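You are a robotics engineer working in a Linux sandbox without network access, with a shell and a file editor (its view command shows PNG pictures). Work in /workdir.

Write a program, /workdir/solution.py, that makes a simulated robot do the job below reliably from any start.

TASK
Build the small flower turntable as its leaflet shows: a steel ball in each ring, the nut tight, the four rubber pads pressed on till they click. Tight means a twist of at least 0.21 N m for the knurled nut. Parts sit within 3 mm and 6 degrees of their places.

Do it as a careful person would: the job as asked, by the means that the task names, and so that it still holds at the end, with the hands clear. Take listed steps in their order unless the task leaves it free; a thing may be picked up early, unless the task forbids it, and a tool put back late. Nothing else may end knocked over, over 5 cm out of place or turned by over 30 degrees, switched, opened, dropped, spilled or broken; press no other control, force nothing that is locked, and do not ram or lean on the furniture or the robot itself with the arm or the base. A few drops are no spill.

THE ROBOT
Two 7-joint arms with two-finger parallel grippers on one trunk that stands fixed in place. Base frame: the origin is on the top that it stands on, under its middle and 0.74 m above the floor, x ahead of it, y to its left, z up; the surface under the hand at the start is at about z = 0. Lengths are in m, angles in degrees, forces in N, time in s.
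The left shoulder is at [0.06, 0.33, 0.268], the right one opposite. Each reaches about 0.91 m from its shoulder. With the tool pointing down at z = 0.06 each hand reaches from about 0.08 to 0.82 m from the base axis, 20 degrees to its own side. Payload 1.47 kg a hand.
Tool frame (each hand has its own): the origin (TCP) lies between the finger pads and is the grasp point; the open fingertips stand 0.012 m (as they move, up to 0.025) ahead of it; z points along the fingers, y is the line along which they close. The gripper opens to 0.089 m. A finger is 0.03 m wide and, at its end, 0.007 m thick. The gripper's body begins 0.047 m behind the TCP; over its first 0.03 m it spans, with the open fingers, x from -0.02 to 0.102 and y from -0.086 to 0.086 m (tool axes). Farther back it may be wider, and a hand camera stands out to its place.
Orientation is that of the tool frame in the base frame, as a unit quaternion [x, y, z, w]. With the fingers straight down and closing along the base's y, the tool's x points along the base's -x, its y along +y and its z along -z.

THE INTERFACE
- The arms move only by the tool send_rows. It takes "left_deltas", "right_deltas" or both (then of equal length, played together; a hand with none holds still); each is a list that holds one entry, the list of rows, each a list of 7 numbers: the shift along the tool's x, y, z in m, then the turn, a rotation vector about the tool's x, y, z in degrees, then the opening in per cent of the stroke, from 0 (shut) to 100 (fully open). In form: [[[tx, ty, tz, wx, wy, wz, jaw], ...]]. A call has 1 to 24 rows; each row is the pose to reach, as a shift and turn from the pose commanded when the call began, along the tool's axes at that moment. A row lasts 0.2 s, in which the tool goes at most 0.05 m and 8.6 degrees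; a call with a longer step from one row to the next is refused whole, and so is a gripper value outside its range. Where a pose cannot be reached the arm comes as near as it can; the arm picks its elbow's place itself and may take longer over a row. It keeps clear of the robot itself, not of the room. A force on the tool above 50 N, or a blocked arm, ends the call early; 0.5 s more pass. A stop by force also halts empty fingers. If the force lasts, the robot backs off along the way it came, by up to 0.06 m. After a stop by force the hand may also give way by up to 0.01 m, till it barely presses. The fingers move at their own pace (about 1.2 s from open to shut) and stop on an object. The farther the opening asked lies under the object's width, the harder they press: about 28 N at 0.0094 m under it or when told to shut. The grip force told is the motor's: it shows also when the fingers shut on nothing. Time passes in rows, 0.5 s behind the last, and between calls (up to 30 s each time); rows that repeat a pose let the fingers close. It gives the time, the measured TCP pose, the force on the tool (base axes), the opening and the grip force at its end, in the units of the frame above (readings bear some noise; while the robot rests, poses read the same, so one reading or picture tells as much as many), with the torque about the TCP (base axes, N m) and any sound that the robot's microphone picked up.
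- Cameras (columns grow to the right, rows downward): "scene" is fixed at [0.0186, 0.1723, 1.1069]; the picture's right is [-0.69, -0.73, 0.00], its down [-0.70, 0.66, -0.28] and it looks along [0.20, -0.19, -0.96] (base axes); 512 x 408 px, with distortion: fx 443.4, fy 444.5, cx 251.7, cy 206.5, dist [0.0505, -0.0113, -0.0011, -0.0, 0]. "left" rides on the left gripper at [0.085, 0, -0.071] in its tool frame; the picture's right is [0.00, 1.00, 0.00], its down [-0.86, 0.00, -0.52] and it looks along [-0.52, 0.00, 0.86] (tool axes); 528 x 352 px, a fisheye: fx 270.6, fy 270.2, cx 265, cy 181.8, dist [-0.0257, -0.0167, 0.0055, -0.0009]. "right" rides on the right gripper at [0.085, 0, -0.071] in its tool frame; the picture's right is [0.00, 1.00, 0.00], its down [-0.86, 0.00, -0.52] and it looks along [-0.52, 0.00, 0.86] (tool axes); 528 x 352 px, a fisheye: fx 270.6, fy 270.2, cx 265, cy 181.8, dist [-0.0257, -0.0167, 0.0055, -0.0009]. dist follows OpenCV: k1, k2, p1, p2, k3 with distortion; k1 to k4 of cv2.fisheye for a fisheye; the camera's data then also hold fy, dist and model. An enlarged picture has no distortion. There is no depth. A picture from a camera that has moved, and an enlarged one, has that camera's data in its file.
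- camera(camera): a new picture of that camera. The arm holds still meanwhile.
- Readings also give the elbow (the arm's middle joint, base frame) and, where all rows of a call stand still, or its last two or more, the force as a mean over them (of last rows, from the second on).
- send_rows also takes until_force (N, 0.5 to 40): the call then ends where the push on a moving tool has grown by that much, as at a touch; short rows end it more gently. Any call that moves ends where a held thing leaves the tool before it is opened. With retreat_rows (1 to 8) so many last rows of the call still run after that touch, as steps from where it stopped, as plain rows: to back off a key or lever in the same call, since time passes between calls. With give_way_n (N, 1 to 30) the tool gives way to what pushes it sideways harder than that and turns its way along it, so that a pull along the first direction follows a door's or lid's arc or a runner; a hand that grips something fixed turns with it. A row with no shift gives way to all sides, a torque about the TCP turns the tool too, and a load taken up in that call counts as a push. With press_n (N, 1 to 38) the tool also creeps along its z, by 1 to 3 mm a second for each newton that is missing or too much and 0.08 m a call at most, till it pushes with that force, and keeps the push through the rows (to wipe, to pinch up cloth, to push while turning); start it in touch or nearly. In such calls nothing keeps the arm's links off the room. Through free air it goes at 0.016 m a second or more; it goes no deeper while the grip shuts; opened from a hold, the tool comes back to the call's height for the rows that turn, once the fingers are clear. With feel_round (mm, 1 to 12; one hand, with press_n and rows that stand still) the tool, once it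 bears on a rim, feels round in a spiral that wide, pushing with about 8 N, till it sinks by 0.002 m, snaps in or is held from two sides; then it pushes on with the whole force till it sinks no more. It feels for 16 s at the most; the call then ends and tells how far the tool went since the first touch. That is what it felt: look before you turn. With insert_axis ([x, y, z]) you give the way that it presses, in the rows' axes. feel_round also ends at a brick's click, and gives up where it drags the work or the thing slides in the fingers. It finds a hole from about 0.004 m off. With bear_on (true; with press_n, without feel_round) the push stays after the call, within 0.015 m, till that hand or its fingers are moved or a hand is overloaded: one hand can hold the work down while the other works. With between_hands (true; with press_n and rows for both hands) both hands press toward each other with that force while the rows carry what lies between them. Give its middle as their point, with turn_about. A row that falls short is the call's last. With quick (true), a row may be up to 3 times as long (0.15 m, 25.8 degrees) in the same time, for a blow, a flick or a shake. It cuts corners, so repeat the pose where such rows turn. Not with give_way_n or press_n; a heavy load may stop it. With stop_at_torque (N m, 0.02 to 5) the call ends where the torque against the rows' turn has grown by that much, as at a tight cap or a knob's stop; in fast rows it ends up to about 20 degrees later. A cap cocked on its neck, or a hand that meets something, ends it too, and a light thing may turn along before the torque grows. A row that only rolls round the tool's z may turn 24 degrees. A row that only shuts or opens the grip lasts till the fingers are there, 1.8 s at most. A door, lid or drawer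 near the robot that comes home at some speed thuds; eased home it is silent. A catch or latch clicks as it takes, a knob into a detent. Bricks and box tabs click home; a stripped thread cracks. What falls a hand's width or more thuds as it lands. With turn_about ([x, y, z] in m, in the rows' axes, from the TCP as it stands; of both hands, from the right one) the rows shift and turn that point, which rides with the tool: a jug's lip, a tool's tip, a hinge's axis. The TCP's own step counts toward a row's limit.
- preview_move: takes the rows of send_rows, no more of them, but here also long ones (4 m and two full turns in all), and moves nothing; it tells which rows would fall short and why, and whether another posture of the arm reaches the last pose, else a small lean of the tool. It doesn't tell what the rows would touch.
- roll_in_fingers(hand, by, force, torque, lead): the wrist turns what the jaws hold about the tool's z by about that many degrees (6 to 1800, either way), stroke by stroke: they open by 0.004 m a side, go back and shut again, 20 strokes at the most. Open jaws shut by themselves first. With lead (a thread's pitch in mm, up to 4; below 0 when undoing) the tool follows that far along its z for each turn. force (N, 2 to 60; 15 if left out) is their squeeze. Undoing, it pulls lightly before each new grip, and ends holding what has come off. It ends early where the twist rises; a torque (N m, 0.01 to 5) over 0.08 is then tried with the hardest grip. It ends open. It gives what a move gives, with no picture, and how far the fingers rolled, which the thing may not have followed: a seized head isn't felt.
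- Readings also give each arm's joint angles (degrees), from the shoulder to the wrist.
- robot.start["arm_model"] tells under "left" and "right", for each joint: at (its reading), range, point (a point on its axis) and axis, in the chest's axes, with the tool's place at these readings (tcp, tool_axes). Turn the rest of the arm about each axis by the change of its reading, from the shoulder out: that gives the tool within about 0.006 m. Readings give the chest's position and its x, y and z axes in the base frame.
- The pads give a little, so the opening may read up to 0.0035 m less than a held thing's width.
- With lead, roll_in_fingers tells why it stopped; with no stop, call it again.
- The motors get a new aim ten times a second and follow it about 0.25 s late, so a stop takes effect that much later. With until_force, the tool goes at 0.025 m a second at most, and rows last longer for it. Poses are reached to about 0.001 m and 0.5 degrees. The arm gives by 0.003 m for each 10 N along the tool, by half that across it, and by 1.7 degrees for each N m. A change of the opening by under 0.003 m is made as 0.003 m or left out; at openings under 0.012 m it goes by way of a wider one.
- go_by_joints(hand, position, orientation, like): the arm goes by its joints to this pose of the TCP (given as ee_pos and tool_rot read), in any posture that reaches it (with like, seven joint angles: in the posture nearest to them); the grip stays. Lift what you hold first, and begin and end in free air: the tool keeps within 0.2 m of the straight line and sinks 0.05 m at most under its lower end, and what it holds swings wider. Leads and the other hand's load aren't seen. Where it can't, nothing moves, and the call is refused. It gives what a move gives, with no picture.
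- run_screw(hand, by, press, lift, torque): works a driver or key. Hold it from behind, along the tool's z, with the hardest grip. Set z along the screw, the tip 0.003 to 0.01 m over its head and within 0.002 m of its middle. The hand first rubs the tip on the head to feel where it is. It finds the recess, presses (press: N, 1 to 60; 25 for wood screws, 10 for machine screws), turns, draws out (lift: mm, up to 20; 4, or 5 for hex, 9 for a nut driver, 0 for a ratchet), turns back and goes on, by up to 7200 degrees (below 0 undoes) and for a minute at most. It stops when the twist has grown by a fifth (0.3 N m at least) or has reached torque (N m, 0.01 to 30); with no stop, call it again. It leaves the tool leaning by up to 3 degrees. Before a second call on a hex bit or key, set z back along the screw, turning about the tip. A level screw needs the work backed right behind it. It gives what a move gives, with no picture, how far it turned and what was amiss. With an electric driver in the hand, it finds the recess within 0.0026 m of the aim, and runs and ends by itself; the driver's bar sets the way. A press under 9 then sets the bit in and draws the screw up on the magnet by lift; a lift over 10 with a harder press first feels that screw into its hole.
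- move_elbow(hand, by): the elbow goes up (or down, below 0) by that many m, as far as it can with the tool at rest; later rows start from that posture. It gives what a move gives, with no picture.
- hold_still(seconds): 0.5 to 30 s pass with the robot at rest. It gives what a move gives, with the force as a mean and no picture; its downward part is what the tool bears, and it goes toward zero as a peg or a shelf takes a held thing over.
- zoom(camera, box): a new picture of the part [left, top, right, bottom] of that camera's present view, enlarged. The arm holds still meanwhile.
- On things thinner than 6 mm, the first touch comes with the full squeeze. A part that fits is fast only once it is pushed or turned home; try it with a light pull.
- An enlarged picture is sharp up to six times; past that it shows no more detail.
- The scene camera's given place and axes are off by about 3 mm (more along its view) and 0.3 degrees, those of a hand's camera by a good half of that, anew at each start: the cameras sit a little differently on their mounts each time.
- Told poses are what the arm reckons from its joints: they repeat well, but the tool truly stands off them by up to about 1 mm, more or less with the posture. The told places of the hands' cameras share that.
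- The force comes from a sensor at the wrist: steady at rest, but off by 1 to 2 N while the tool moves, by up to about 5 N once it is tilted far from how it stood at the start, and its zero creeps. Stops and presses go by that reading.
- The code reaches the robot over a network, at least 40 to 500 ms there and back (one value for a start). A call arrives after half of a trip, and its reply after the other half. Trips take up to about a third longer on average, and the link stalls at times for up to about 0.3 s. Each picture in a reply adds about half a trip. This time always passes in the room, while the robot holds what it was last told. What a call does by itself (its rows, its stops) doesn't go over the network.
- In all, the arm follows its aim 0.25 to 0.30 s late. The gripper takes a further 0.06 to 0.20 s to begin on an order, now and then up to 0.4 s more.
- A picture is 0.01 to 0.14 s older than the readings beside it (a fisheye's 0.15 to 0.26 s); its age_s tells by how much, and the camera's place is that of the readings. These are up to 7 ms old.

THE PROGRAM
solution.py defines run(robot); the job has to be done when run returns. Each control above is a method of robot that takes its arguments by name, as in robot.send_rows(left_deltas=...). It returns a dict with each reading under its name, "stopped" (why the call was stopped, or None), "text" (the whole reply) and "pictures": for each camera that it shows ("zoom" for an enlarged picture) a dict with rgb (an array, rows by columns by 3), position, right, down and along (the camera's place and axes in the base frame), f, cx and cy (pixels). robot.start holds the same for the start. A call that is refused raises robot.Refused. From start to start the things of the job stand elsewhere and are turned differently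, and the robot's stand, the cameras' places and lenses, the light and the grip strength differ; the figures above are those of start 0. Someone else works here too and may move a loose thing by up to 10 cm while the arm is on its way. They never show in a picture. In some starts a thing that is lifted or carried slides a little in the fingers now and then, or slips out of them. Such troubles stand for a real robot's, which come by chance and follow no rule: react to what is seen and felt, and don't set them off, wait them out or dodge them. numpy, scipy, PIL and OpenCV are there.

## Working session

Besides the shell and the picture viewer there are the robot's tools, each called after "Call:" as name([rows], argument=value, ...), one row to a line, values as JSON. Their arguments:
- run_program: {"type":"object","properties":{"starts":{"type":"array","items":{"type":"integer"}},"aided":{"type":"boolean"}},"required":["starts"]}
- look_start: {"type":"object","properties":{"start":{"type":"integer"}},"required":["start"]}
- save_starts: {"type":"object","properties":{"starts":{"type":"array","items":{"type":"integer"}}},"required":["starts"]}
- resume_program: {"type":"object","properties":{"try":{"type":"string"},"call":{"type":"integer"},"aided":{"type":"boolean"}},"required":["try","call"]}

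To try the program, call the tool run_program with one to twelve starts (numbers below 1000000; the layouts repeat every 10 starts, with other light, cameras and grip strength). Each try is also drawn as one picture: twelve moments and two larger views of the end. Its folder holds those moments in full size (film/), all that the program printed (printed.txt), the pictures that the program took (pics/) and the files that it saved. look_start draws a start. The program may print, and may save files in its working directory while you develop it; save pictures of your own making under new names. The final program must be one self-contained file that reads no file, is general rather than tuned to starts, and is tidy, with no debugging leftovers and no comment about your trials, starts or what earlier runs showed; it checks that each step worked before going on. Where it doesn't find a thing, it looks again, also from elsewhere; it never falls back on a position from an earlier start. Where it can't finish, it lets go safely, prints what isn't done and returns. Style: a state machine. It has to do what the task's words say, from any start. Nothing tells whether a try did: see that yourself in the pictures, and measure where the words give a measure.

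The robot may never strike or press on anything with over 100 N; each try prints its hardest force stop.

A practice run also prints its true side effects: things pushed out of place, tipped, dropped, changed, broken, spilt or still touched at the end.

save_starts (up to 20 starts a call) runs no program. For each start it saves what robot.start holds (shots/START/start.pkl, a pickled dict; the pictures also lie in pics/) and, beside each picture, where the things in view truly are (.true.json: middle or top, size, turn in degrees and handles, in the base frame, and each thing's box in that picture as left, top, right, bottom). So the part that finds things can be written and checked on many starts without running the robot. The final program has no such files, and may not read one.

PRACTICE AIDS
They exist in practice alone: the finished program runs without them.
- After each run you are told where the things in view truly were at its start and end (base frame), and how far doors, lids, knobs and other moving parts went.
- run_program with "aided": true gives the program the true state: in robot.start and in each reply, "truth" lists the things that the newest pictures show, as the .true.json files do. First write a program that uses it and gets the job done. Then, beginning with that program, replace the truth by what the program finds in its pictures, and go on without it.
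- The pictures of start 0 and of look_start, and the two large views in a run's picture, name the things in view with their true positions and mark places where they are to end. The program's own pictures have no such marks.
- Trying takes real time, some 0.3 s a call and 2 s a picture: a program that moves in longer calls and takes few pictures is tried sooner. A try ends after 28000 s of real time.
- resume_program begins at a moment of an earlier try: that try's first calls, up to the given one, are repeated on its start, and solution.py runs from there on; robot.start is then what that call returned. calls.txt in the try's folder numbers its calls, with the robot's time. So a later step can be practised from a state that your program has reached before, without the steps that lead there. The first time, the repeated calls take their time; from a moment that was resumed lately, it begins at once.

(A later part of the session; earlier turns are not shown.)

```bash
cd /workdir; sed -n 480,970p src/60_job.py
```

```text
            arm.table = table_chroma(own)
            for picture in own:
                picture.table = arm.table
            pictures += own
            self.park(arm)

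        def candidates(shape, z=0.0, cell=0.003, count=1):
            poses = variants(shape, Pose(vec(0.33, 0, z)), step=5.0)
            fits = match(shape, poses, pictures, (0.29, 0.58), cell, count)
            return [found.pose for found in fits if found.score > 0.2]

        turntable = candidates(DISC_FACE, PARTS[DISC].seat) if self.mounted[DISC] else candidates(BASE)
        if not turntable:
            raise Trouble("the base isn't in sight")
        self.base, self.loose = Thing(BASE, Pose(vec(*turntable[0].p[:2], 0))), []
        for shape in (CAGE, DISC, TRAY):
            for pose in candidates(shape) if not self.mounted.get(shape) else ():
                self.add(shape, pose)
        self.room = map_room(pictures, self.loose + [self.base])
        for arm, wall in zip(self.arms, self.room.walls):
            arm.joints.elbow_room = max(0.45, abs(wall) - 0.035)
        for shape in (NUT, BUSH, PAD, WASHER):
            terrain = self.terrain()
            clear = [pose for pose in candidates(shape, 0.0, 0.0015, 40) if terrain.under(pose.p, 0.012) < 0.005]
            for pose in clear[:PARTS[shape].count - len(self.mounted[shape])]:
                self.add(shape, pose)
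        return State.CALIBRATE

    def calibrate(self):
        """Finds how a hand's camera truly sits: feels the base's height, then sees it from three sides."""
        if self.may_slide(self.base):
            self.part = self.base
            return State.SLIDE
        arm = next((arm for arm in self.arms[::-1] if arm not in self.levels), None)
        if arm is None:
            return State.INSPECT

        def sight(radius):
            arm.rest()
            picture = arm.look(self.centre + UP * BASE_TOP, radius)
            found = locate(BASE, self.base.pose, picture, 0.02, freedom=ANY_WAY)
            if found.score < GOOD_FIT:
                self.find_turntable()
            return picture, found.pose.p

        self.hover(self.centre + UP * 0.17, [arm], also=-0.13)
        first, self.centre[:] = sight(0.11)
        feel = Pose(vec(*self.centre[:2], BASE_TOP + fingertip(0.04)), tool_axes(arm.pose.yaw))
        arm.opening = 0.04
        arm.move(feel.shifted(UP * 0.06))
        if not arm.lower(feel.p[2] - 0.005) or abs(arm.pose.p[2] - feel.p[2]) > 0.004:
            raise Trouble("the base's top wasn't felt at its height")
        level = self.centre[2] = arm.pose.p[2] - fingertip(arm.gap) - BASE_TOP
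        arm.rise(0.07)
        arm.set_fingers(STROKE)
        pictures, terrain = [first], self.terrain()
        for spin in (-115, 0, 115):
            pose = Pose(self.centre + UP * 0.115, tool_axes(arm.joints.azimuth(self.centre) - 180 - spin))
            if terrain.crowding(pose, STROKE, arm.other_shoulder) < 4:
                arm.jump(pose)
                pictures.append(sight(0.09)[0])
        found = fit(BASE, self.base.pose, pictures, vec(0.01, 0.01, 0, 0.3, 0.3, 0), 0.005,
                    mount_freedom=vec(0.002, 0.002, 0.003, 0.2, 0.2, 0.2))
        if found.score < 0.7:
            raise Trouble("the pictures of the base don't agree")
        arm.mount, self.levels[arm] = arm.mount @ found.mount, level
        return State.CALIBRATE

    def inspect(self):
        """Looks at the turntable from above and takes from the picture where it is and what is on it."""
        if self.disc_astray():
            return State.APPROACH
        height = 0.21 if self.kind is PAD else 0.16     # from lower down the fingers would hide the tall pads
        self.hover(self.centre + UP * height, [self.arm] if self.arm else self.arms)
        self.centre[2] = self.levels[self.arm]
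        picture = self.arm.look(self.centre + UP * 0.035, 0.105)
        covered = bool(self.mounted[DISC])
        found = locate(*self.top(), picture, 0.012, freedom=FLAT)
        if found.score < 0.45:
            if covered and self.kind is DISC:
                self.mounted[DISC].clear()
                raise Trouble("the disc isn't in its place")
            self.find_turntable()
        self.centre[:2] = found.pose.p[:2]
        if covered:
            self.turns[DISC] = found.pose.yaw
        elif self.kind in (CAGE, BALL, DISC):
            self.turns[CAGE] = locate(CAGE, self.seat(CAGE), picture, 0.004, freedom=FLAT).pose.yaw
        expected = len(self.mounted[self.kind])
        for shape in {self.kind, BALL if self.kind is DISC and not covered else self.kind}:
            self.mounted[shape] = {index for index in range(PARTS[shape].count)
                                   if sits_at(shape, self.seat(shape, index), picture, doubt=bool(self.tries))}
        if len(self.mounted[self.kind]) < expected:
            raise Trouble(f"a {self.kind.name} isn't in its place")
        progress = sum(map(len, self.mounted.values()))
        if progress > self.best:
            self.best, self.tries, self.steps = progress, 0, 0
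        if self.mounted[NUT] and not self.nut_tight:
            return State.TIGHTEN
        self.clicked &= self.mounted[PAD]
        if self.mounted[PAD] - self.clicked:
            return State.PRESS
        due = [shape for shape, how in PARTS.items() if len(self.mounted[shape]) < how.count]
        if not due:
            return State.FINISHED
        self.kind = due[0]
        self.loose = [thing for thing in self.loose if thing.shape in due or thing.shape is TRAY]
        return State.APPROACH

    def search(self):
        """Looks for a part that isn't where it was, or has fallen."""
        shape = self.kind
        if shape is BALL and not any(thing.shape is TRAY for thing in self.loose):
            shape = TRAY
        levels = [0.0]
        if shape.small and self.mounted[DISC]:
            levels += [DISC_TOP]
        elif shape.small:
            levels += [DISC.height, BASE_TOP] + [BASE_TOP + CAGE.height] * (shape is BALL)
        elif shape is not TRAY:
            levels += [BASE_TOP, 2 * BASE_TOP]
        self.add(shape, self.sweep(shape, self.last_seen.pop(shape, self.centre), levels))
        return State.INSPECT if shape is DISC else State.APPROACH

    def approach(self):
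        """Chooses the next part and a grip for it, and looks at it from right above that grip."""
        known = [thing for thing in self.loose if thing.shape is self.kind]
        missing = len(known) + len(self.mounted[self.kind]) < PARTS[self.kind].count
        if not known or missing and self.kind in self.last_seen:
            return State.SEARCH
        part = min(known, key=lambda thing: (len(self.grips_tried(thing)), bool(thing.holder),
                                             self.room.leeway(thing.pose.p[None])))
        self.part = part.holder or part
        may_slide, attempts = self.may_slide(self.part), len(self.grips_tried(part))
        try:
            arm, grip = self.plan_grip(part)
        except Trouble:
            if may_slide:
                return State.SLIDE
            if self.part.shape.small and attempts < 3:
                return State.NUDGE
            self.lose(part)
            raise
        if may_slide and attempts > 1:
            return State.SLIDE
        if arm is not self.arm:
            self.take(arm)
            return State.INSPECT
        arm.opening = PARTS[self.kind].width + PARTS[self.kind].play
        self.part, self.grip = part, self.line_up(part, grip)
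        return State.PICK if self.grip else State.APPROACH

    def plan_grip(self, part):
        """The best grip is a plain one from above; where room is short it may lean, be off centre or be high.

        For a part that has fallen over, the best grip is one in which the wrist can stand it up.
        """
        shape, how, pose = part.shape, PARTS[part.shape], part.pose
        foot, tip = shape.foot(pose), max(0.001, shape.radius - 0.011) if lying(pose) else how.tip
        highest = shape.height * (0.45 if shape is BALL else 0.62)
        yaws, leans = range(0, 360, 10), (0, 6, 12, 18, 24)
        offsets, lifts = (0, -0.005, 0.005, -0.01, 0.01), (0, 0.003, 0.006)
        if lying(pose):
            yaws = bearing(pose.R[:, 2]) + np.arange(0, 360, 90 if shape is PAD else 180)
        elif not shape.small:
            yaws, leans, offsets = pose.yaw + np.arange(0, 360, 180 if shape is DISC else 15), (0,), (0,)
        terrain, tried, options = self.terrain(part), self.grips_tried(part), []
        waist = shape.middle(pose) + ring_points(shape.radius, count=8)
        for yaw, lean, offset in itertools.product(yaws, leans, offsets):
            R = tool_axes(yaw, lean)
            along = offset + (-0.003 if lying(pose) else min(lean / 1500, 0.01))
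            uncovered = tip + (0.015 - along) * np.tan(np.radians(lean))
            grip = Pose(shape.middle(pose) - R @ vec(along, 0, fingertip(how.width)), R)
            grip.p[2] += foot + tip - lowest_finger(grip, how.width)
            if leaning(pose):
                R = swing(UP, pose.R[:, 2]) @ R
                grip = Pose(pose @ (UP * tip) - R @ vec(offset, 0, fingertip(how.width)), R)
            price = (lean if pose.tilt < 45 else tilt_tipped_back(shape, R.T @ pose.R)) / 2 + 1500 * abs(offset)
            price += sum(3 for earlier in tried if norm(turn_vector(R @ earlier.T)) < 25)
            price += 30 * terrain.hidden(waist, grip @ CAMERA.p + UP * HOVER) if shape.small else 0
            options += [(price + 2500 * lift + self.detour(arm, grip.p), arm, grip.shifted(UP * lift))
                        for arm in self.arms for lift in lifts
                        if abs(along) < 0.0125 and (not (offset or lift) or uncovered + lift < highest)]
        return self.cheapest(options, how.width + how.play, terrain, 0.001)

    def ground_below(self, part, ends):
        """How far the fingers' ends, beside the part, are over something even that shows its height; else None."""
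        if part.shape is CAGE:
            return (part.pose.inv() @ ends)[:, 2].min() - SPOKE_TOP
        terrain = self.terrain(part)
        drops = [terrain.clearance(ends + polar(0.002, angle)) for angle in range(0, 360, 90)]
        even = np.ptp(drops) < 0.0005 and ends[:, 2].min() - drops[0] > part.shape.foot(part.pose) - 0.002
        return drops[0] if even and not leaning(part.pose) else None

    def pick(self):
        """Grips the part and lifts it. Where they can, the fingers first feel its height."""
        arm, part, grip = self.arm, self.part, self.grip
        shape, how = part.shape, PARTS[part.shape]
        axis = part.pose.R[:, 2] if leaning(part.pose) else UP
        ends = grip @ finger_ends(arm.opening)
        tips, drop = (ends @ axis).min(), self.ground_below(part, ends)
        arm.settle(grip.shifted(axis * ((shape.points(part.pose) @ axis).max() + 0.004 - tips)))
        depth = (arm.aim.p - grip.p) @ axis
        if drop is None:
            down, error = not arm.advance(-axis * depth) or (arm.pose.p - grip.p) @ axis < 0.002, ORIGIN
        else:
            down = arm.advance(-axis * (depth + drop + 0.004))
            error = axis * (((arm.pose @ finger_ends(arm.gap)) @ axis).min() - tips + drop)
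        if not down or norm(error) > 0.003:
            raise Trouble(f"the fingers didn't get down beside the {shape.name}")
        arm.move(grip.shifted(error))
        if shape is CAGE:       # its hub is so low that the fingertips, nearly shut, go down on the spokes again
            arm.set_fingers(how.width + 0.002)
            arm.advance(-axis * 0.004)
        arm.close_on(shape, how.width)
        held = arm.pose.inv() @ part.pose.shifted(error)
        if shape is BALL:
            held = Pose(BALL.middle(held) + UP * BALL.radius, FINGERS_DOWN)
        held.p[1] = 0.0
        plain = grip.tilt > 178 and norm(held.p - UP * (fingertip(how.width) + how.tip)) < 0.002
        afresh = part.pose.tilt > 3 or self.disc_astray() or (shape is NUT and not plain)
        self.forget(part)
        arm.load, arm.load_width = Thing(shape, held), how.width
        arm.rise(0.016)
        return State.SET_DOWN if afresh else State.MOUNT

    def slide(self):
        """Slides a large thing that stands too near a post or a wall out to where the hands can get at it."""
        thing, how = self.part, SLIDING[self.part.shape]
        outline = thing.pose @ thing.shape.edges(UP)[0]
        others = self.terrain(thing)
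        outline = outline[others.under(outline, 0.008) == 0]
        shifts = [polar(length, angle) for angle in range(0, 360, 15)
                  for length in np.arange(0.01, how.limit - self.slid[thing.shape] + 0.001, 0.01)]
        free = [shift for shift in shifts
                if not any(others.under(outline + shift * share, 0.008).any() for share in np.arange(1, 0, -0.15))]
        shift = max(free + [ORIGIN], key=lambda shift: min(self.space(thing, shift), 0.01) - 0.2 * norm(shift))
        options = []
        for hold, yaw, lean in itertools.product(thing.pose @ how.holds, range(0, 360, 15), (0, 8)):
            grip = Pose(hold.copy(), tool_axes(thing.pose.yaw + yaw, lean))
            grip.p += grip.R @ vec(0, 0, -fingertip(how.width))
            grip.p[2] += hold[2] - lowest_finger(grip, how.width)
            ahead = unit(shift) @ (hold - thing.pose.p)
            options += [(lean / 2 - 100 * ahead + self.detour(arm, hold), arm, grip) for arm in self.arms]
        self.slid[thing.shape] += 0.003
        arm, grip = self.cheapest(options, how.width + how.play, self.terrain(), 0.001)
        self.take(arm)
        arm.opening = how.width + how.play
        grip = self.line_up(thing, grip)
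        if grip:
            arm.settle(grip.shifted(UP * 0.025))
            if arm.lower(grip.p[2]) and arm.pose.p[2] > grip.p[2] + 0.003:
                raise Trouble(f"the fingers didn't get down beside the {thing.shape.name}")
            arm.close_on(thing.shape, how.width)
            arm.advance(shift + UP * 0.001, 25.0)
            shift = (arm.pose.p - grip.p) * (1, 1, 0)
            self.slid[thing.shape] += norm(shift)
            self.relocate(thing, thing.pose.shifted(shift))
            arm.set_fingers(how.width + how.play)
            arm.rise(0.05)
        return State.CALIBRATE if thing is self.base else State.APPROACH

    def nudge(self):
        """Pushes a small part that leaves no room for a grip out into the open, with the shut fingertips."""
        part, shape = self.part, self.part.shape
        middle, ground = shape.middle(part.pose), shape.foot(part.pose)
        terrain, others, tips = self.terrain(), self.terrain(part), finger_ends(0.0)
        self.lose(part)
        self.tries += 1
        options = []
        for angle, length, aside in itertools.product(range(0, 360, 15), (0.03, 0.06), (0, -0.005, 0.005, -0.01, 0.01)):
            shift = polar(length + 0.015, angle)
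            place = middle + polar(length, angle)
            way = np.linspace(middle, place, 8)[:, :2]
            falls = any(norm(way - slot[:2]).min() < min(0.035, norm(way[0] - slot[:2])) for slot in self.slots())
            if falls or abs(others.under(place, 0.012) - ground) > 0.004:
                continue
            behind = middle + polar(0.03, angle + 180) + polar(aside, angle + 90)
            price = 400 * abs(aside) + 20 * length
            price += sum(4 for margin in (0.02, 0.03) if others.under(place, margin) > ground + 0.004)
            for yaw in (angle - 90, angle + 90):
                start = Pose(vec(*behind[:2], ground + 0.003 + fingertip(0.0)), tool_axes(yaw))
                if all(others.clearance(start @ tips + shift * share, 0.002) > 0 for share in np.linspace(0, 1, 6)):
                    options += [(price + self.detour(arm, middle), arm, start, shift) for arm in self.arms]
        arm, start, shift = self.cheapest(options, 0.0, terrain)
        self.loose.append(part)
        self.take(arm)
        arm.opening = 0.0
        start = self.line_up(part, start)
        if start:
            if arm.lower(start.p[2]) and arm.pose.p[2] > start.p[2] + 0.003:
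                raise Trouble(f"the fingers didn't get down beside the {shape.name}")
            arm.advance(shift, 5.0)
            self.forget(part)
            self.last_seen[shape] = arm.pose.p
            arm.rise(0.05)
        return State.APPROACH

    def mount(self):
        """Carries the part over its place, lines the two up by a close picture and lowers it home."""
        arm, load = self.arm, self.arm.load
        shape, how = load.shape, PARTS[load.shape]

        def price(angle):       # the disc's slots should lie off the way along which washer and nut will come
            ways = [unit(thing.pose.p - self.centre) for thing in self.loose if thing.shape in (WASHER, NUT)]
            return sum(abs(way @ polar(1, angle + 90)) for way in ways) if shape is DISC else 0.0

        options = [(price(angle), arm, Pose(self.seat(shape, index).p, turn(z=angle)) @ load.pose.inv(), index)
                   for index in set(range(how.count)) - self.mounted[shape]
                   for angle in self.turns[CAGE] + np.arange(0, 360, 45 if shape is DISC else 15)]
        _, home, index = self.cheapest(options, how.width + 0.008, self.terrain(), 0.008)
        seat = self.seat(shape, index)

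        def with_foot_at(height):
            return home.shifted(UP * (height - how.seat))

        wide_bore = shape in (CAGE, DISC)
        over = with_foot_at(SPINDLE_TOP + 0.01 if wide_bore else how.rim + (0.013 if shape is BALL else 0.03))
        self.go(over)
        arm.settle(over)
        if wide_bore and arm.lower(with_foot_at(how.rim + 0.003).p[2]):
            if arm.pose.p[2] > with_foot_at(how.rim + 0.012).p[2]:
                raise Trouble(f"the {shape.name} doesn't go over the spindle")
            arm.rise(0.003)
        tip = seat.p + UP * ((SPINDLE_TOP if wide_bore else how.rim) - how.seat)
        expected = arm.pose @ load.pose
        picture = arm.look((tip + shape.middle(expected)) / 2, 0.04 if shape is BALL else 0.03)
        if shape is not BALL:
            load.pose = arm.pose.inv() @ held_at(shape, expected, picture)
        mark, mark_pose = (CAGE, self.seat(CAGE)) if shape is BALL else (PIN_TIP, Pose(tip))
        freedom = vec(0.001, 0.001, 0, 0, 0, 2 * (shape is BALL))
        found = fit(mark, mark_pose, [picture], freedom, 0.002)
        if found.score < 0.7:
            found = better(found, fit(mark, mark_pose, [picture], 2 * freedom, 0.004), 0.1)
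        if found.score < 0.4:
            raise Trouble(f"the {mark.name} isn't under the {shape.name}")
        home = home.shifted((found.pose @ mark_pose.inv() @ seat).p - (home @ load.pose).p)
        arm.settle(with_foot_at(how.rim + 0.003))
        self.insert(with_foot_at(THREAD_START) if shape is NUT else home)
        if wide_bore:
            self.turns[shape] = (arm.pose @ load.pose).yaw
        self.mounted[shape].add(index)
        arm.load = None
        if shape is NUT:
            return State.TIGHTEN
        arm.set_fingers(how.width + 0.008)
        arm.rise(0.04)
        return State.INSPECT

    def insert(self, home):
        arm = self.arm
        reached = home.p[2] + {BALL: 0.009, PAD: 0.004, NUT: 0.002}.get(arm.load.shape, 0.0025)
        arm.lower(home.p[2] - 0.003, 4.0)
        arm.rest()          # after a touch the hand may still be on its way back up
        for spiral in (2, 3, 5):
            if arm.pose.p[2] > reached:
                arm.send([arm.aim] * 2, press_n=8, feel_round=spiral)
        if arm.pose.p[2] > reached:
            raise Trouble(f"the {arm.load.shape.name} doesn't go home")

    def press(self):
        """Presses a pad that sits on its peg home with the shut fingertips."""
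        arm, index = self.arm, min(self.mounted[PAD] - self.clicked)
        top = self.seat(PAD, index).p + UP * PAD.height
        arm.opening = 0.0
        self.hover(top + UP * 0.015, [arm], anchor=UP * fingertip(0.0))
        if not arm.lower(top[2] + fingertip(0.0) - 0.004):
            raise Trouble("the pad wasn't felt on its peg")
        arm.heard = ""
        for force in (22.0, 34.0):
            if "snap" not in arm.heard:
                arm.lower(arm.pose.p[2] - 0.018, force)
        if "snap" not in arm.heard and arm.pose.p[2] - fingertip(arm.gap) > top[2] + 0.0006:
            raise Trouble("the pad doesn't click")
        self.clicked.add(index)
        arm.rise(0.03)
        arm.opening = 0.04
        return State.INSPECT

    def tighten(self):
        """Rolls the nut down till the twist is reached; if it was let go, it is first felt for and taken again."""
        arm, how = self.arm, PARTS[NUT]
        if arm.opening > how.width:
            arm.opening = 0.016
            tips = UP * fingertip(arm.opening)
            self.hover(self.centre + UP * (SPINDLE_TOP + NUT.height + 0.008), [arm], anchor=tips)
            if not arm.lower(self.centre[2] + SPINDLE_TOP + tips[2] - 0.003):
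                raise Trouble("the nut wasn't felt on the spindle")
            grip = arm.pose.shifted(UP * (fingertip(how.width) + how.tip - NUT.height) - tips)
            arm.rise(0.003)
            arm.set_fingers(how.width + how.play)
            arm.move(grip, 0.005)
        arm.opening = how.width + how.play
        for _ in range(4):
            arm.read(arm.call("roll_in_fingers", hand=arm.side, by=1080, force=15,
                              torque=TIGHTENING_TORQUE, lead=THREAD_PITCH_MM))
            if arm.stopped:
                break
        down = arm.pose.p[2] - fingertip(how.width) - how.tip < self.seat(NUT).p[2] + 0.004
        self.nut_tight = down and "torque asked for" in arm.stopped
        if not self.nut_tight:
            raise Trouble("the nut didn't get tight")
        self.kind = PAD
        arm.rise(0.04)
        return State.INSPECT

    def set_down(self):
        """Puts the held part on a free spot of the table, as upright as the grip allows, to be taken afresh."""
        arm, load = self.arm, self.arm.load
        shape, how = load.shape, PARTS[load.shape]
        tool, tilt = swing(load.pose.R[:, 2], UP), 0.0
        if Pose(ORIGIN, tool).tilt < 135:
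            tool, tilt = TIPPED_BACK, tilt_tipped_back(shape, load.pose.R)
        if tilt > 30 and lying(arm.pose @ load.pose):
            tool = arm.pose.R
        terrain = self.terrain()
        spots = vec(*itertools.product(np.arange(0.18, 0.56, 0.02), np.arange(-0.42, 0.43, 0.02), (0.0,)))
        free = list(spots[terrain.under(spots, max(0.024, shape.radius + 0.012)) == 0])
        free.sort(key=lambda spot: norm(spot - arm.pose.p) + 0.3 * (self.room.leeway(spot[None]) < 0.15)
                  + (tilt > 30 and terrain.under(spot, 0.11) > 0.024))
        poses = [shape.resting(ORIGIN, turn(z=angle) @ tool @ load.pose.R) @ load.pose.inv()
                 for angle in range(0, 360, 20)]
        lift = UP * max(0.0, -lowest_finger(poses[0], how.width))
        options = [(rank / 30, arm, pose.shifted(spot + lift), spot)
                   for rank, spot in enumerate(free[:120:3]) for pose in poses]
        _, pose, spot = self.cheapest(options, how.width + how.play, terrain, 0.004)
        self.go(pose.shifted(UP * 0.02))
        arm.lower(pose.p[2] - 0.008)
        arm.load = None
        self.add(shape, Pose(spot, turn(z=(pose @ load.pose).yaw)))
        arm.set_fingers(how.width + how.play)
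        arm.rise(0.05)
        return State.INSPECT

    def let_go(self):
        """Lowers the held part onto whatever is under it."""
        arm = self.arm
        arm.load = None
        arm.lower(0.0)
        arm.set_fingers(arm.gap + 0.012)
        arm.rise(0.1)

    def recover(self):
        """Gets the hand clear after a mishap and has another look."""
        self.tries += 1
        arm = self.arm
        if arm and arm.load:
            with suppress(Trouble):
                arm.rise(max(0.01, SPINDLE_TOP + 0.015 - arm.load.shape.foot(arm.pose @ arm.load.pose)))
                self.set_down()
        if arm and arm.load:
            self.let_go()
        if arm and arm.pose.p[2] < 0.2:
            self.last_seen[self.kind] = arm.pose.p
        if arm and arm.pose.p[2] < 0.13:
            arm.set_fingers(max(arm.opening, arm.gap + 0.008))
            arm.rise(0.14 - arm.pose.p[2])
        if self.tries > MOST_TRIES:
            return State.FINISHED
        return State.SURVEY if self.base is None or self.tries % 3 == 0 else State.CALIBRATE

    def leave(self):
        """Puts down what is still held and takes the hands away."""
        if self.arm and self.arm.load:
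            self.let_go()
        self.take(None)

    def run(self):
        state = State.SURVEY
        while state is not State.FINISHED and self.steps < MOST_STEPS:
            self.steps += 1
            try:
                state = getattr(self, state.name.lower())()
            except Trouble as trouble:
                print(f"{state.name}: {trouble}.")
                state = State.RECOVER
        try:
            self.leave()
        except Trouble as trouble:
            print(f"While leaving: {trouble}.")
        print("Not done: " + ", ".join(self.undone()) + "." if self.undone() else "The turntable is built.")


def run(robot):
    Job(robot).run()
```

```bash
cd /workdir; cat src/50_arm.py; cat dev/log.py dev/v.py dev/preset.py dev/fb.sh dev/ed.py
```

```text
# ---------------------------------------------------------------- one arm

SQUEEZE = 0.0105        # how far under a part's width the fingers are told to go


class Joints:
    """The arm's own model, to keep clear of joint limits and to keep the elbow off a wall at its side."""
    SWIVEL = -25.0      # the first joint's angle less the third's: with this the elbow leans inwards

    def __init__(self, start, side):
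        model = start["arm_model"][side]
        self.rest, self.axes = vec(*model["at"]), unit(vec(*model["axis"]))
        self.points = vec(*model["point"]) + start["chest position"]
        self.tool = Pose(vec(*model["tcp"]) + start["chest position"],
                         Rotation.from_matrix(vec(*model["tool_axes"]).T).as_matrix())
        self.limits = vec(*model["range"]) + np.outer((8, 8, 8, 0, 8, 8, 6), (1, -1))
        self.sense = 1 if side == "right" else -1
        self.elbow_room = 0.45

    def azimuth(self, point):
        return bearing(point - self.points[0])

    def spin(self, pose):
        """The wrist's roll at this pose, from -180 to 180."""
        return wrap(self.azimuth(pose.p) - pose.yaw - 180)

    def chain(self, angles):
        """The tool's pose, a point on each joint's axis, and those axes."""
        moved, points, axes = Pose(ORIGIN), [], []
        for point, axis, angle in zip(self.points, self.axes, angles - self.rest):
            points.append(moved @ point)
            axes.append(moved.R @ axis)
            R = turn(*axis * angle)
            moved = moved @ Pose(point - R @ point, R)
        return moved @ self.tool, vec(*points), vec(*axes)

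    def outreach(self, angles):
        """How far from the robot's middle the elbow's housing stands out to the arm's own side."""
        _, points, axes = self.chain(angles)
        upper_arm, elbow = -self.sense * points[2:4, 1]
        return max(upper_arm + 0.05, elbow + 0.095 * abs(axes[3, 1]) + 0.045 * norm(axes[3, ::2]))

    def solve(self, pose, seed=None, swivel=SWIVEL):
        """The joint angles next to seed, or else with that swivel; None if out of reach."""
        q = seed
        if seed is None:
            half = self.sense * self.azimuth(pose.p) / 2
            q = vec(half + swivel / 2, 0, half - swivel / 2, 125, 0, 55, self.sense * self.spin(pose))
        for _ in range(40):
            tool, points, axes = self.chain(q)
            error = np.r_[pose.p - tool.p, 0.3 * cv2.Rodrigues(pose.R @ tool.R.T)[0].ravel()]
            if norm(error) < 3e-4:
                within = (q > self.limits[:, 0]).all() and (q < self.limits[:, 1]).all()
                return q if within and abs(q[5]) > 8 and q[3] > 25 else None
            jacobian = np.c_[np.cross(axes, tool.p - points), 0.3 * axes].T
            if seed is None:
                jacobian[:, [0, 2]] = jacobian[:, [0, 2]].mean(1, keepdims=True)
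            step = jacobian.T @ np.linalg.solve(jacobian @ jacobian.T + 1e-4 * np.eye(6), error)
            q = q + np.degrees(step * min(1, 0.3 / abs(step).max()))
        return None

    def allows(self, angles, slack=0.0):
        return angles is not None and self.outreach(angles) < self.elbow_room + slack

    def reaches(self, pose):
        """Whether the arm can work at the pose, with the elbow in and not folded to its limit."""
        angles = self.solve(pose)
        return self.allows(angles) and angles[3] < self.limits[3, 1] - 3.5

    def stray(self, start, end):
        """How far the hand strays from where it is on the straight way between two postures."""
        marks = [self.chain(angles)[0] @ vec(ORIGIN, CAMERA.p) for angles in np.linspace(start, end, 9)]
        return norm(marks - marks[0]).max()


def blend(a, b, share):
    return Pose(a.p + (b.p - a.p) * share, turn(*turn_vector(b.R @ a.R.T) * share) @ a.R)


def between(a, b, stride, degrees=7.5):
    """Poses in even steps from a (left out) to b."""
    count = int(max(norm(b.p - a.p) / stride, norm(turn_vector(b.R @ a.R.T)) / degrees)) + 1
    return [blend(a, b, (i + 1) / count) for i in range(count)]


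class Arm:
    def __init__(self, robot, side):
        self.robot, self.side = robot, side
        self.joints = Joints(robot.start, side)
        self.other_shoulder = self.joints.points[0] * (1, -1, 1)
        self.lens = Picture(robot.start["pictures"][side])
        self.mount = Pose(ORIGIN)       # how the camera truly sits, relative to its told place
        self.table = None               # the table's chroma as this camera shows it
        self.opening = STROKE
        self.load = None                # the held part: a Thing, its pose in the tool frame
        self.load_width = 0.0
        self.heard = ""
        self.read(robot.start)

    def read(self, reply, meant=None):
        """Takes in a reply. As the joints stick and slip, the aim is kept as a mean over several moves."""
        axes = Rotation.from_quat(reply[f"{self.side}_tool_rot"]).as_matrix()
        self.pose = Pose(vec(*reply[f"{self.side}_ee_pos"]), axes)
        self.gap = reply[f"{self.side}_finger_gap"]
        self.angles = vec(*reply[f"{self.side}_joint angles"])
        self.stopped = reply["stopped"] or ""
        self.heard += str(reply.get("heard") or "")
        if meant is None or self.stopped or norm(meant.p - self.pose.p) > 0.002:
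            self.aim, self.doubt = self.pose, 1.0
        else:
            self.doubt += 0.05 + (norm(meant.p - self.aim.p) / 0.1) ** 2
            self.doubt /= self.doubt + 1
            self.aim = blend(meant, self.pose, self.doubt)
        if self.load and ("left the tool" in self.stopped or self.gap < self.load_width - 0.006):
            name, self.load = self.load.shape.name, None
            raise Trouble(f"the {name} slipped out of the fingers")

    def call(self, control, **arguments):
        try:
            return getattr(self.robot, control)(**arguments)
        except self.robot.Refused as refusal:
            raise Trouble(f"{control} was refused: {refusal}") from refusal

    def send(self, poses, **options):
        jaw = float(np.clip(100 * self.opening / STROKE, 0, 100))
        steps = [self.aim.inv() @ pose for pose in poses]
        rows = [[*step.p.tolist(), *turn_vector(step.R).tolist(), jaw] for step in steps]
        self.read(self.call("send_rows", **{f"{self.side}_deltas": [rows]}, **options), poses[-1])

    def follow(self, path):
        for first in range(0, len(path), 24):
            rows = path[first:first + 24]
            self.send(rows)
            if self.stopped or norm(self.pose.p - rows[-1].p) > 0.008:
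                raise Trouble(f"the {self.side} arm didn't get through: {self.stopped or 'out of reach'}")

    def move(self, pose, stride=0.02):
        self.follow(between(self.aim, pose, stride))

    def settle(self, pose):
        """Goes to a pose near by and takes out what is left of the error."""
        for _ in range(3):
            if norm(self.aim.p - pose.p) < 0.00025 and norm(turn_vector(pose.R @ self.aim.R.T)) < 0.3:
                return
            self.move(pose, 0.015)

    def advance(self, shift, force=3.0):
        """Moves gently by the shift; tells whether the hand met something."""
        self.send(between(self.aim, self.aim.shifted(shift), max(0.002, norm(shift) / 20)), until_force=force)
        return bool(self.stopped)

    def lower(self, z, force=3.0):
        return self.advance(UP * (z - self.aim.p[2]), force)

    def rise(self, by):
        self.send(between(self.aim, self.aim.shifted(UP * by), 0.012))

    def rest(self):
        self.read(self.call("hold_still", seconds=0.5), self.aim)

    def set_fingers(self, opening):
        self.opening = opening
        self.send([self.aim])

    def close_on(self, shape, width):
        self.set_fingers(width - SQUEEZE)
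        if not -0.004 < self.gap - width < 0.0015:
            raise Trouble(f"the fingers didn't close on the {shape.name}")

    def jump(self, pose, swivel=Joints.SWIVEL):
        """Goes by joints; for free air only."""
        angles = self.joints.solve(pose, swivel=swivel)
        if angles is None:
            raise Trouble(f"the {self.side} arm has no posture for a pose")
        self.read(self.call("go_by_joints", hand=self.side, position=pose.p.tolist(),
                            orientation=Rotation.from_matrix(pose.R).as_quat().tolist(), like=angles.tolist()))
        if self.stopped:
            raise Trouble(f"the {self.side} arm didn't get through: {self.stopped}")

    @property
    def swivel(self):
        return self.angles[0] - self.angles[2]

    def tuck(self, z):
        """Draws the hand in from the side without turning it, rises to z and swings the elbow in."""
        def outreach(pose):
            ends = self.joints.solve(pose, swivel=self.swivel), self.joints.solve(pose)
            if any(end is None for end in ends):
                return np.inf
            return max(self.joints.elbow_room, *map(self.joints.outreach, np.linspace(*ends, 8)))

        x, y, height = self.pose.p
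        if abs(y) > 0.55:       # that far out it is over the window sill, and may be behind what stands there
            height = max(height, z)
            self.move(Pose(vec(x - 0.03, y, height), self.pose.R))
        if abs(y) > 0.45:
            for ahead, aside in ((x, min(abs(y), 0.5)), (max(x, 0.28), 0.4)):
                self.move(Pose(vec(ahead, aside * np.sign(y), max(height, 0.3)), self.pose.R), 0.03)
        raised = self.pose.at_height(max(z, self.pose.p[2]))
        pose = min((raised.shifted(vec(0, self.joints.sense * y, 0)) for y in np.arange(0, 0.2, 0.02)), key=outreach)
        if self.joints.allows(self.angles, -0.02) or outreach(pose) == np.inf:
            return self.move(raised, 0.04)
        self.jump(pose, self.swivel)
        self.jump(pose)

    def swing_elbow_in(self):
        """Takes the usual posture again; where the hand would stray in that, it is first lifted clear."""
        angles = self.joints.solve(self.pose)
        stray = 0.0 if angles is None else self.joints.stray(self.angles, angles)
        if stray > 0.01:
            self.move(self.aim.at_height(max(self.aim.p[2], 0.16 + min(stray, 0.08))), 0.03)
        self.jump(self.pose)

    def travel(self, goal, terrain):
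        """Goes to a pose in free air, over whatever lies between; what is held takes the lowest way."""
        if not self.load and abs(self.swivel - Joints.SWIVEL) > 20:
            with suppress(Trouble):
                self.swing_elbow_in()
        bulk = np.concatenate(hand_points(round(max(self.gap, self.opening), 3)))
        if self.load:
            rim = np.concatenate(self.load.shape.pieces)
            filled = np.concatenate([rim * (share, share, 1) for share in (1, 0.75, 0.5, 0.25)])
            bulk = np.concatenate([bulk, self.load.pose @ filled])
        slack = max(0.012, self.joints.outreach(self.angles) + 0.002 - self.joints.elbow_room)

        def leeway(pose):
            return terrain.room.leeway(pose @ bulk, self.other_shoulder)

        least = min(0.003, leeway(self.pose) - 0.004, leeway(goal) - 0.004)
        ways = []
        for bow, lean_pace in itertools.product((0, 0.04, -0.04, 0.08, -0.08), (1, 4, 0.25)):
            track = self.ground_track(goal, bow, lean_pace)
            peak = max(pose.p[2] for pose in self.lifted(track, bulk, terrain, 0)) if self.load else 0
            ways.append((peak + 0.1 * abs(bow) + 0.002 * (lean_pace != 1), track))
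        for extra, (_, track) in itertools.product((0, 0.06, 0.14), sorted(ways, key=lambda way: way[0])):
            path = self.lifted(track, bulk, terrain, extra)
            angles = self.angles
            if all(self.joints.allows(angles := self.joints.solve(pose, angles), slack) and leeway(pose) > least
                   for pose in path[1::2] + path[-1:]):
                return self.follow(self.paced(path))
        raise Trouble(f"the {self.side} arm finds no way")

    def ground_track(self, goal, bow, lean_pace):
        """Poses up to the goal, on a line that bows out to one side, the wrist rolling within its range."""
        ends = (self.pose, goal)
        aside = bow * unit(np.cross(UP, goal.p - self.pose.p))
        spins = [self.joints.spin(end) for end in ends]
        if abs(self.angles[6]) > 120 and spins[0] * self.joints.sense * self.angles[6] < 0:
            spins[0] -= 360 * np.sign(spins[0])
        leans = [turn_vector(turn(z=-end.yaw) @ end.R @ FINGERS_DOWN) for end in ends]
        length = norm(goal.p - self.pose.p) + 2 * abs(bow)
        count = int(max(length / 0.01, abs(spins[1] - spins[0]) / 4, norm(leans[1] - leans[0]) / 2)) + 2
        track = []
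        for s in np.linspace(0, 1, count):
            def mix(a, b, share=s):
                return a + (b - a) * share
            p = mix(self.pose.p, goal.p) + aside * np.sin(np.pi * s ** 1.5)
            share = s ** lean_pace if lean_pace >= 1 else 1 - (1 - s) ** (1 / lean_pace)
            yaw = self.joints.azimuth(p) - 180 - mix(*spins)
            track.append(Pose(p, turn(z=yaw) @ turn(*mix(*leans, share)) @ FINGERS_DOWN))
        return track

    def lifted(self, track, bulk, terrain, extra):
        """The track raised over the terrain, with an upright stretch at each end."""
        headroom, least = (0.012, 0.03) if self.load else (0.025, 0.085)
        spare = [min(terrain.clearance(pose @ bulk, 0.01) - headroom, (pose @ bulk)[:, 2].min() - least)
                 for pose in track]
        needed = vec(*(pose.p[2] for pose in track)) - spare + extra
        along = np.cumsum([0] + [norm((b.p - a.p)[:2]) + 0.002 for a, b in zip(track, track[1:])])
        needed[[0, -1]] = np.maximum(needed[[0, -1]], (track[0].p[2], track[-1].p[2]))
        heights = (needed - 0.8 * (abs(along[:, None] - along) - 0.015).clip(0)).max(1)
        heights = np.minimum(np.maximum.accumulate(heights), np.maximum.accumulate(heights[::-1])[::-1])
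        raised = [pose.at_height(z) for pose, z in zip(track, heights)]
        return [track[0]] + between(track[0], raised[0], 0.01) + raised + between(raised[-1], track[-1], 0.01)

    def paced(self, path):
        """Thins a dense path out to rows that are short near its ends and longer between them."""
        stride = 0.028 if self.load else 0.045
        rows = [path[0]]
        for pose, following in zip(path[1:], path[2:]):
            limit = min(stride, 0.012 + 0.4 * min(norm(pose.p - path[0].p), norm(pose.p - path[-1].p)))
            if norm(following.p - rows[-1].p) > limit or norm(turn_vector(following.R @ rows[-1].R.T)) > 7.4:
                rows += between(rows[-1], pose, stride)
        return rows[1:] + between(rows[-1], path[-1], stride)

    def picture(self, data):
        hides = [(self.pose, low - 0.001, high + 0.001) for low, high in finger_boxes(self.gap)]
        hides.append((self.pose, vec(-0.04, -0.08, -0.16), vec(0.022, 0.08, -0.047)))
        return Picture(data, self.mount, hides, self.table)

    def overview(self):
        return self.picture(self.call("camera", camera=self.side)["pictures"][self.side])

    def look(self, point, radius):
        """An enlarged picture of what lies within radius of the point."""
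        pixels = self.lens.project(point + ring_points(radius, count=16), self.pose @ CAMERA)
        low, high = pixels.min(0).clip(0, self.lens.size), pixels.max(0).clip(0, self.lens.size)
        half = int(np.clip((high - low).max() / 2, 44, 150))
        u, v = ((low + high) / 2).clip(half, self.lens.size - half).astype(int).tolist()
        reply = self.call("zoom", camera=self.side, box=[u - half, v - half, u + half, v + half])
        return self.picture(reply["pictures"]["zoom"])




# ---- development log
import time as _time
np.set_printoptions(precision=2, suppress=True, linewidth=200)
_LOG = open("log.txt", "w"); _N = [0]; _T = [0.0]; _print = print
def log(*a): _print(*a, file=_LOG, flush=True)
def print(*a):
    log("!!", *a)
    if not str(a[0]).startswith(("glint", "pockets", "pad", "dbg")): _print(*a)
_fit = fit
def fit(shape, pose, pictures, *a, **k):
    f = _fit(shape, pose, pictures, *a, **k); _N[0] += 1
    log(f"    fit#{_N[0]} {shape.name} score {f.score:.2f} at {f.pose.p*1000} moved {(f.pose.p-pose.p)*1000} yaw {f.pose.yaw:.1f} tilt {f.pose.tilt:.1f}" + (f" mount {f.mount.p*1000} {turn_vector(f.mount.R)}" if norm(f.mount.p) else ""))
    pic = pictures[-1]; im = pic.rgb[:, :, ::-1].astype("u1").copy()
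    placed = pic.camera @ f.mount.inv() @ pic.camera.inv() @ f.pose
    pts, px, ac, found = pic.find_edges(shape, placed, 0.0005)
    for (u, v), ok in zip(pic.project(placed @ pts), found):
        cv2.circle(im, (int(u*16), int(v*16)), 16, (0, 255, 0) if ok else (0, 0, 255), -1, cv2.LINE_AA, 4)
    cv2.imwrite(f"f{_N[0]:03d}_{shape.name[:6].replace(' ','')}.jpg", im)
    return f
_call = Arm.call
def _logged(self, control, **k):
    r = _call(self, control, **k)
    if "time" in r:
        _T[0] = r["time"]; s = self.side; rows = k.get(s + "_deltas", [[]])[0]
        opts = {a: b for a, b in k.items() if a in ("until_force", "press_n", "feel_round", "by", "torque")}
        log(f"  {r['time']:6.1f} {s[0]} {control[:5]} n={len(rows)} {opts or ''} p={vec(*r[s+'_ee_pos'])*1000} gap={r[s+'_finger_gap']*1000:.1f} F={r[s+'_ft_force']} sw={r[s+'_joint angles'][0]-r[s+'_joint angles'][2]:.0f} q4,7={[round(r[s+'_joint angles'][i]) for i in (3,6)]} out={self.joints.outreach(vec(*r[s+'_joint angles'])):.3f} {(r['stopped'] or '').replace('the force on the tool changed by as much as was asked','TOUCH')[:90]} {r.get('heard') or ''}")
    return r
Arm.call = _logged
def _wrap(name):
    f = getattr(Job, name)
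    def g(self):
        log(f"== {name} {self.kind.name} t={_T[0]}")
        out = f(self)
        if name == "survey":
            for t in self.loose: t.shape is not BALL and log("    ", t.shape.name, t.pose.p*1000, round(t.pose.yaw))
            cv2.imwrite("terrain.png", (np.sqrt(self.terrain().heights()/0.35)*255).astype("u1")[::-1, ::-1])
            import pickle; pickle.dump(dict(centre=self.centre, heights=self.room.heights, walls=self.room.walls, loose=[(t.shape.name, t.pose.p, t.pose.R) for t in self.loose if t.shape is not BALL]), open(f"survey{_T[0]:.0f}.pkl", "wb")); log("    walls", self.room.walls)
        return out
    setattr(Job, name, g)
for _s in State:
    if hasattr(Job, _s.name.lower()): _wrap(_s.name.lower())

_glint = glint
def glint(picture, pose):
    g = _glint(picture, pose); log(f"    glint {g:.2f} at {pose.p*1000}"); return g
import sys,json,glob,pickle,time,os
exec(''.join(open(f).read() for f in sorted(glob.glob('/workdir/src/*.py'))))
np.set_printoptions(precision=4,suppress=True,linewidth=170)
def load(f):
    if f.endswith('.pkl'): return pickle.load(open(f,'rb'))
    d=json.load(open(f[:-4]+'.json')); d['rgb']=cv2.imread(f)[:,:,::-1].copy(); return d
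def truth(s):
    T=[]
    for f in glob.glob(f'/workdir/shots/{s}/pics/*.true.json'):
        for t in json.load(open(f))['things']:
            if not any(t['name']==u['name'] and t['centre']==u['centre'] for u in T): T.append(t)
    B=np.array([t['centre'] for t in T if t['name']=='steel ball'])
    if len(B)==8 and not any(t['name']=='ball block' for t in T):
        c=B.mean(0); ax=np.linalg.svd((B-c)[:,:2])[2][1]
        T.append(dict(name='ball block',centre=[c[0],c[1],0.007],foot_top_z=[0,0.014],yaw=bearing(ax)))
    return T
NAMES={'base':'green spindle base','bush':'brass bush','cage':'ball cage','ball':'steel ball','ball block':'ball block','disc':'plywood disc','washer':'thick washer','nut':'knurled nut','pad':'rubber pad'}
def overlay(pic,items,k=1.0,gain=1.0):
    im=(255*(pic.rgb[:,:,::-1]/255)**(1/gain)).astype('u1'); im=cv2.resize(im,None,fx=k,fy=k,interpolation=cv2.INTER_CUBIC)
    for shape,pose in items:
        pts,px,ac,found=pic.find_edges(shape,pose,0.0005)
        for (u,v),f in zip(pic.project(pose@pts),found):
            cv2.circle(im,(int(((u+.5)*k-.5)*16),int(((v+.5)*k-.5)*16)),14,(0,255,0) if f else (0,0,255),-1,cv2.LINE_AA,4)
    return im
def sheet(ims,cols,size,name='/tmp/m.png',labels=None):
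    ims=[cv2.resize(i,(size,size*i.shape[0]//i.shape[1]),interpolation=cv2.INTER_AREA) for i in ims]; h=max(i.shape[0] for i in ims)
    W=np.zeros((h*((len(ims)+cols-1)//cols),size*cols,3),'u1')
    for n,i in enumerate(ims):
        if labels: cv2.putText(i,str(labels[n]),(3,13),0,0.45,(0,255,255),1,cv2.LINE_AA)
        W[h*(n//cols):h*(n//cols)+i.shape[0],size*(n%cols):size*(n%cols+1)]=i
    cv2.imwrite(name,W)
def residuals(S,pose,p,w=0.001):
    res={}
    pts,px,ac,ok=p.find_edges(S,pose,w)
    pr=p.project(pose@pts); out=unit(p.project(pose@(pts+1e-4*unit(pts*(1,1,0))))-pr)
    d=((px-pr)*out).sum(1)/p.pixels_per_metre(pose.p)*1000
    for q,dd,o in zip(pts,d,ok):
        if o: res.setdefault((float(round(norm(q[:2])*1000,1)),float(round(q[2]*1000,1))),[]).append(dd)
    return {a:(len(b),round(float(np.median(b)),2)) for a,b in sorted(res.items()) if len(b)>8}


# ---- development: begin with parts already on
_init = Job.__init__
def _preset(self, robot):
    robot.start['pictures'] = {k: robot.camera(camera=k)['pictures'][k] for k in ('left', 'right')}
    _init(self, robot)
    for shape in PARTS:
        if shape.name == PRESET: self.kind = shape; break
        self.mounted[shape] = set(range(PARTS[shape].count))
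    for arm, (z, p, r) in zip(self.arms[::-1], CAL): self.levels[arm], arm.mount = z, Pose(vec(*p), turn(*r))
    self.nut_tight = bool(self.mounted[NUT])
    self.best = sum(map(len, self.mounted.values()))
Job.__init__ = _preset
_inspect0 = Job.inspect
def _stop(self):
    out = _inspect0(self)
    if STOP and self.kind.name == STOP: _print("STOP"); self.undone = lambda: []; return State.FINISHED
    return out
Job.inspect = _stop
#!/bin/bash
# usage: dev/fb.sh '{("ball",1):"r"}'
cd /workdir; python3 - "$1" <<'P'
import sys
open('/tmp/fault.py','w').write(open('/workdir/dev/log.py').read()+open('/workdir/dev/fault.py').read().replace('@@',sys.argv[1]))
P
dev/build.sh /tmp/fault.py
def edit(p, pairs):
    p='/workdir/src/'+p if not p.startswith('/') else p
    s=open(p).read()
    for a,b in pairs:
        assert s.count(a)==1,(s.count(a),a)
        s=s.replace(a,b)
    open(p,'w').write(s)
def between(p, a, b, new):
    p='/workdir/src/'+p if not p.startswith('/') else p
    s=open(p).read(); assert s.count(a)==1,(s.count(a),a)
    i=s.index(a); j=s.index(b,i+len(a)) if b else len(s)
    open(p,'w').write(s[:i]+new+s[j:])
```

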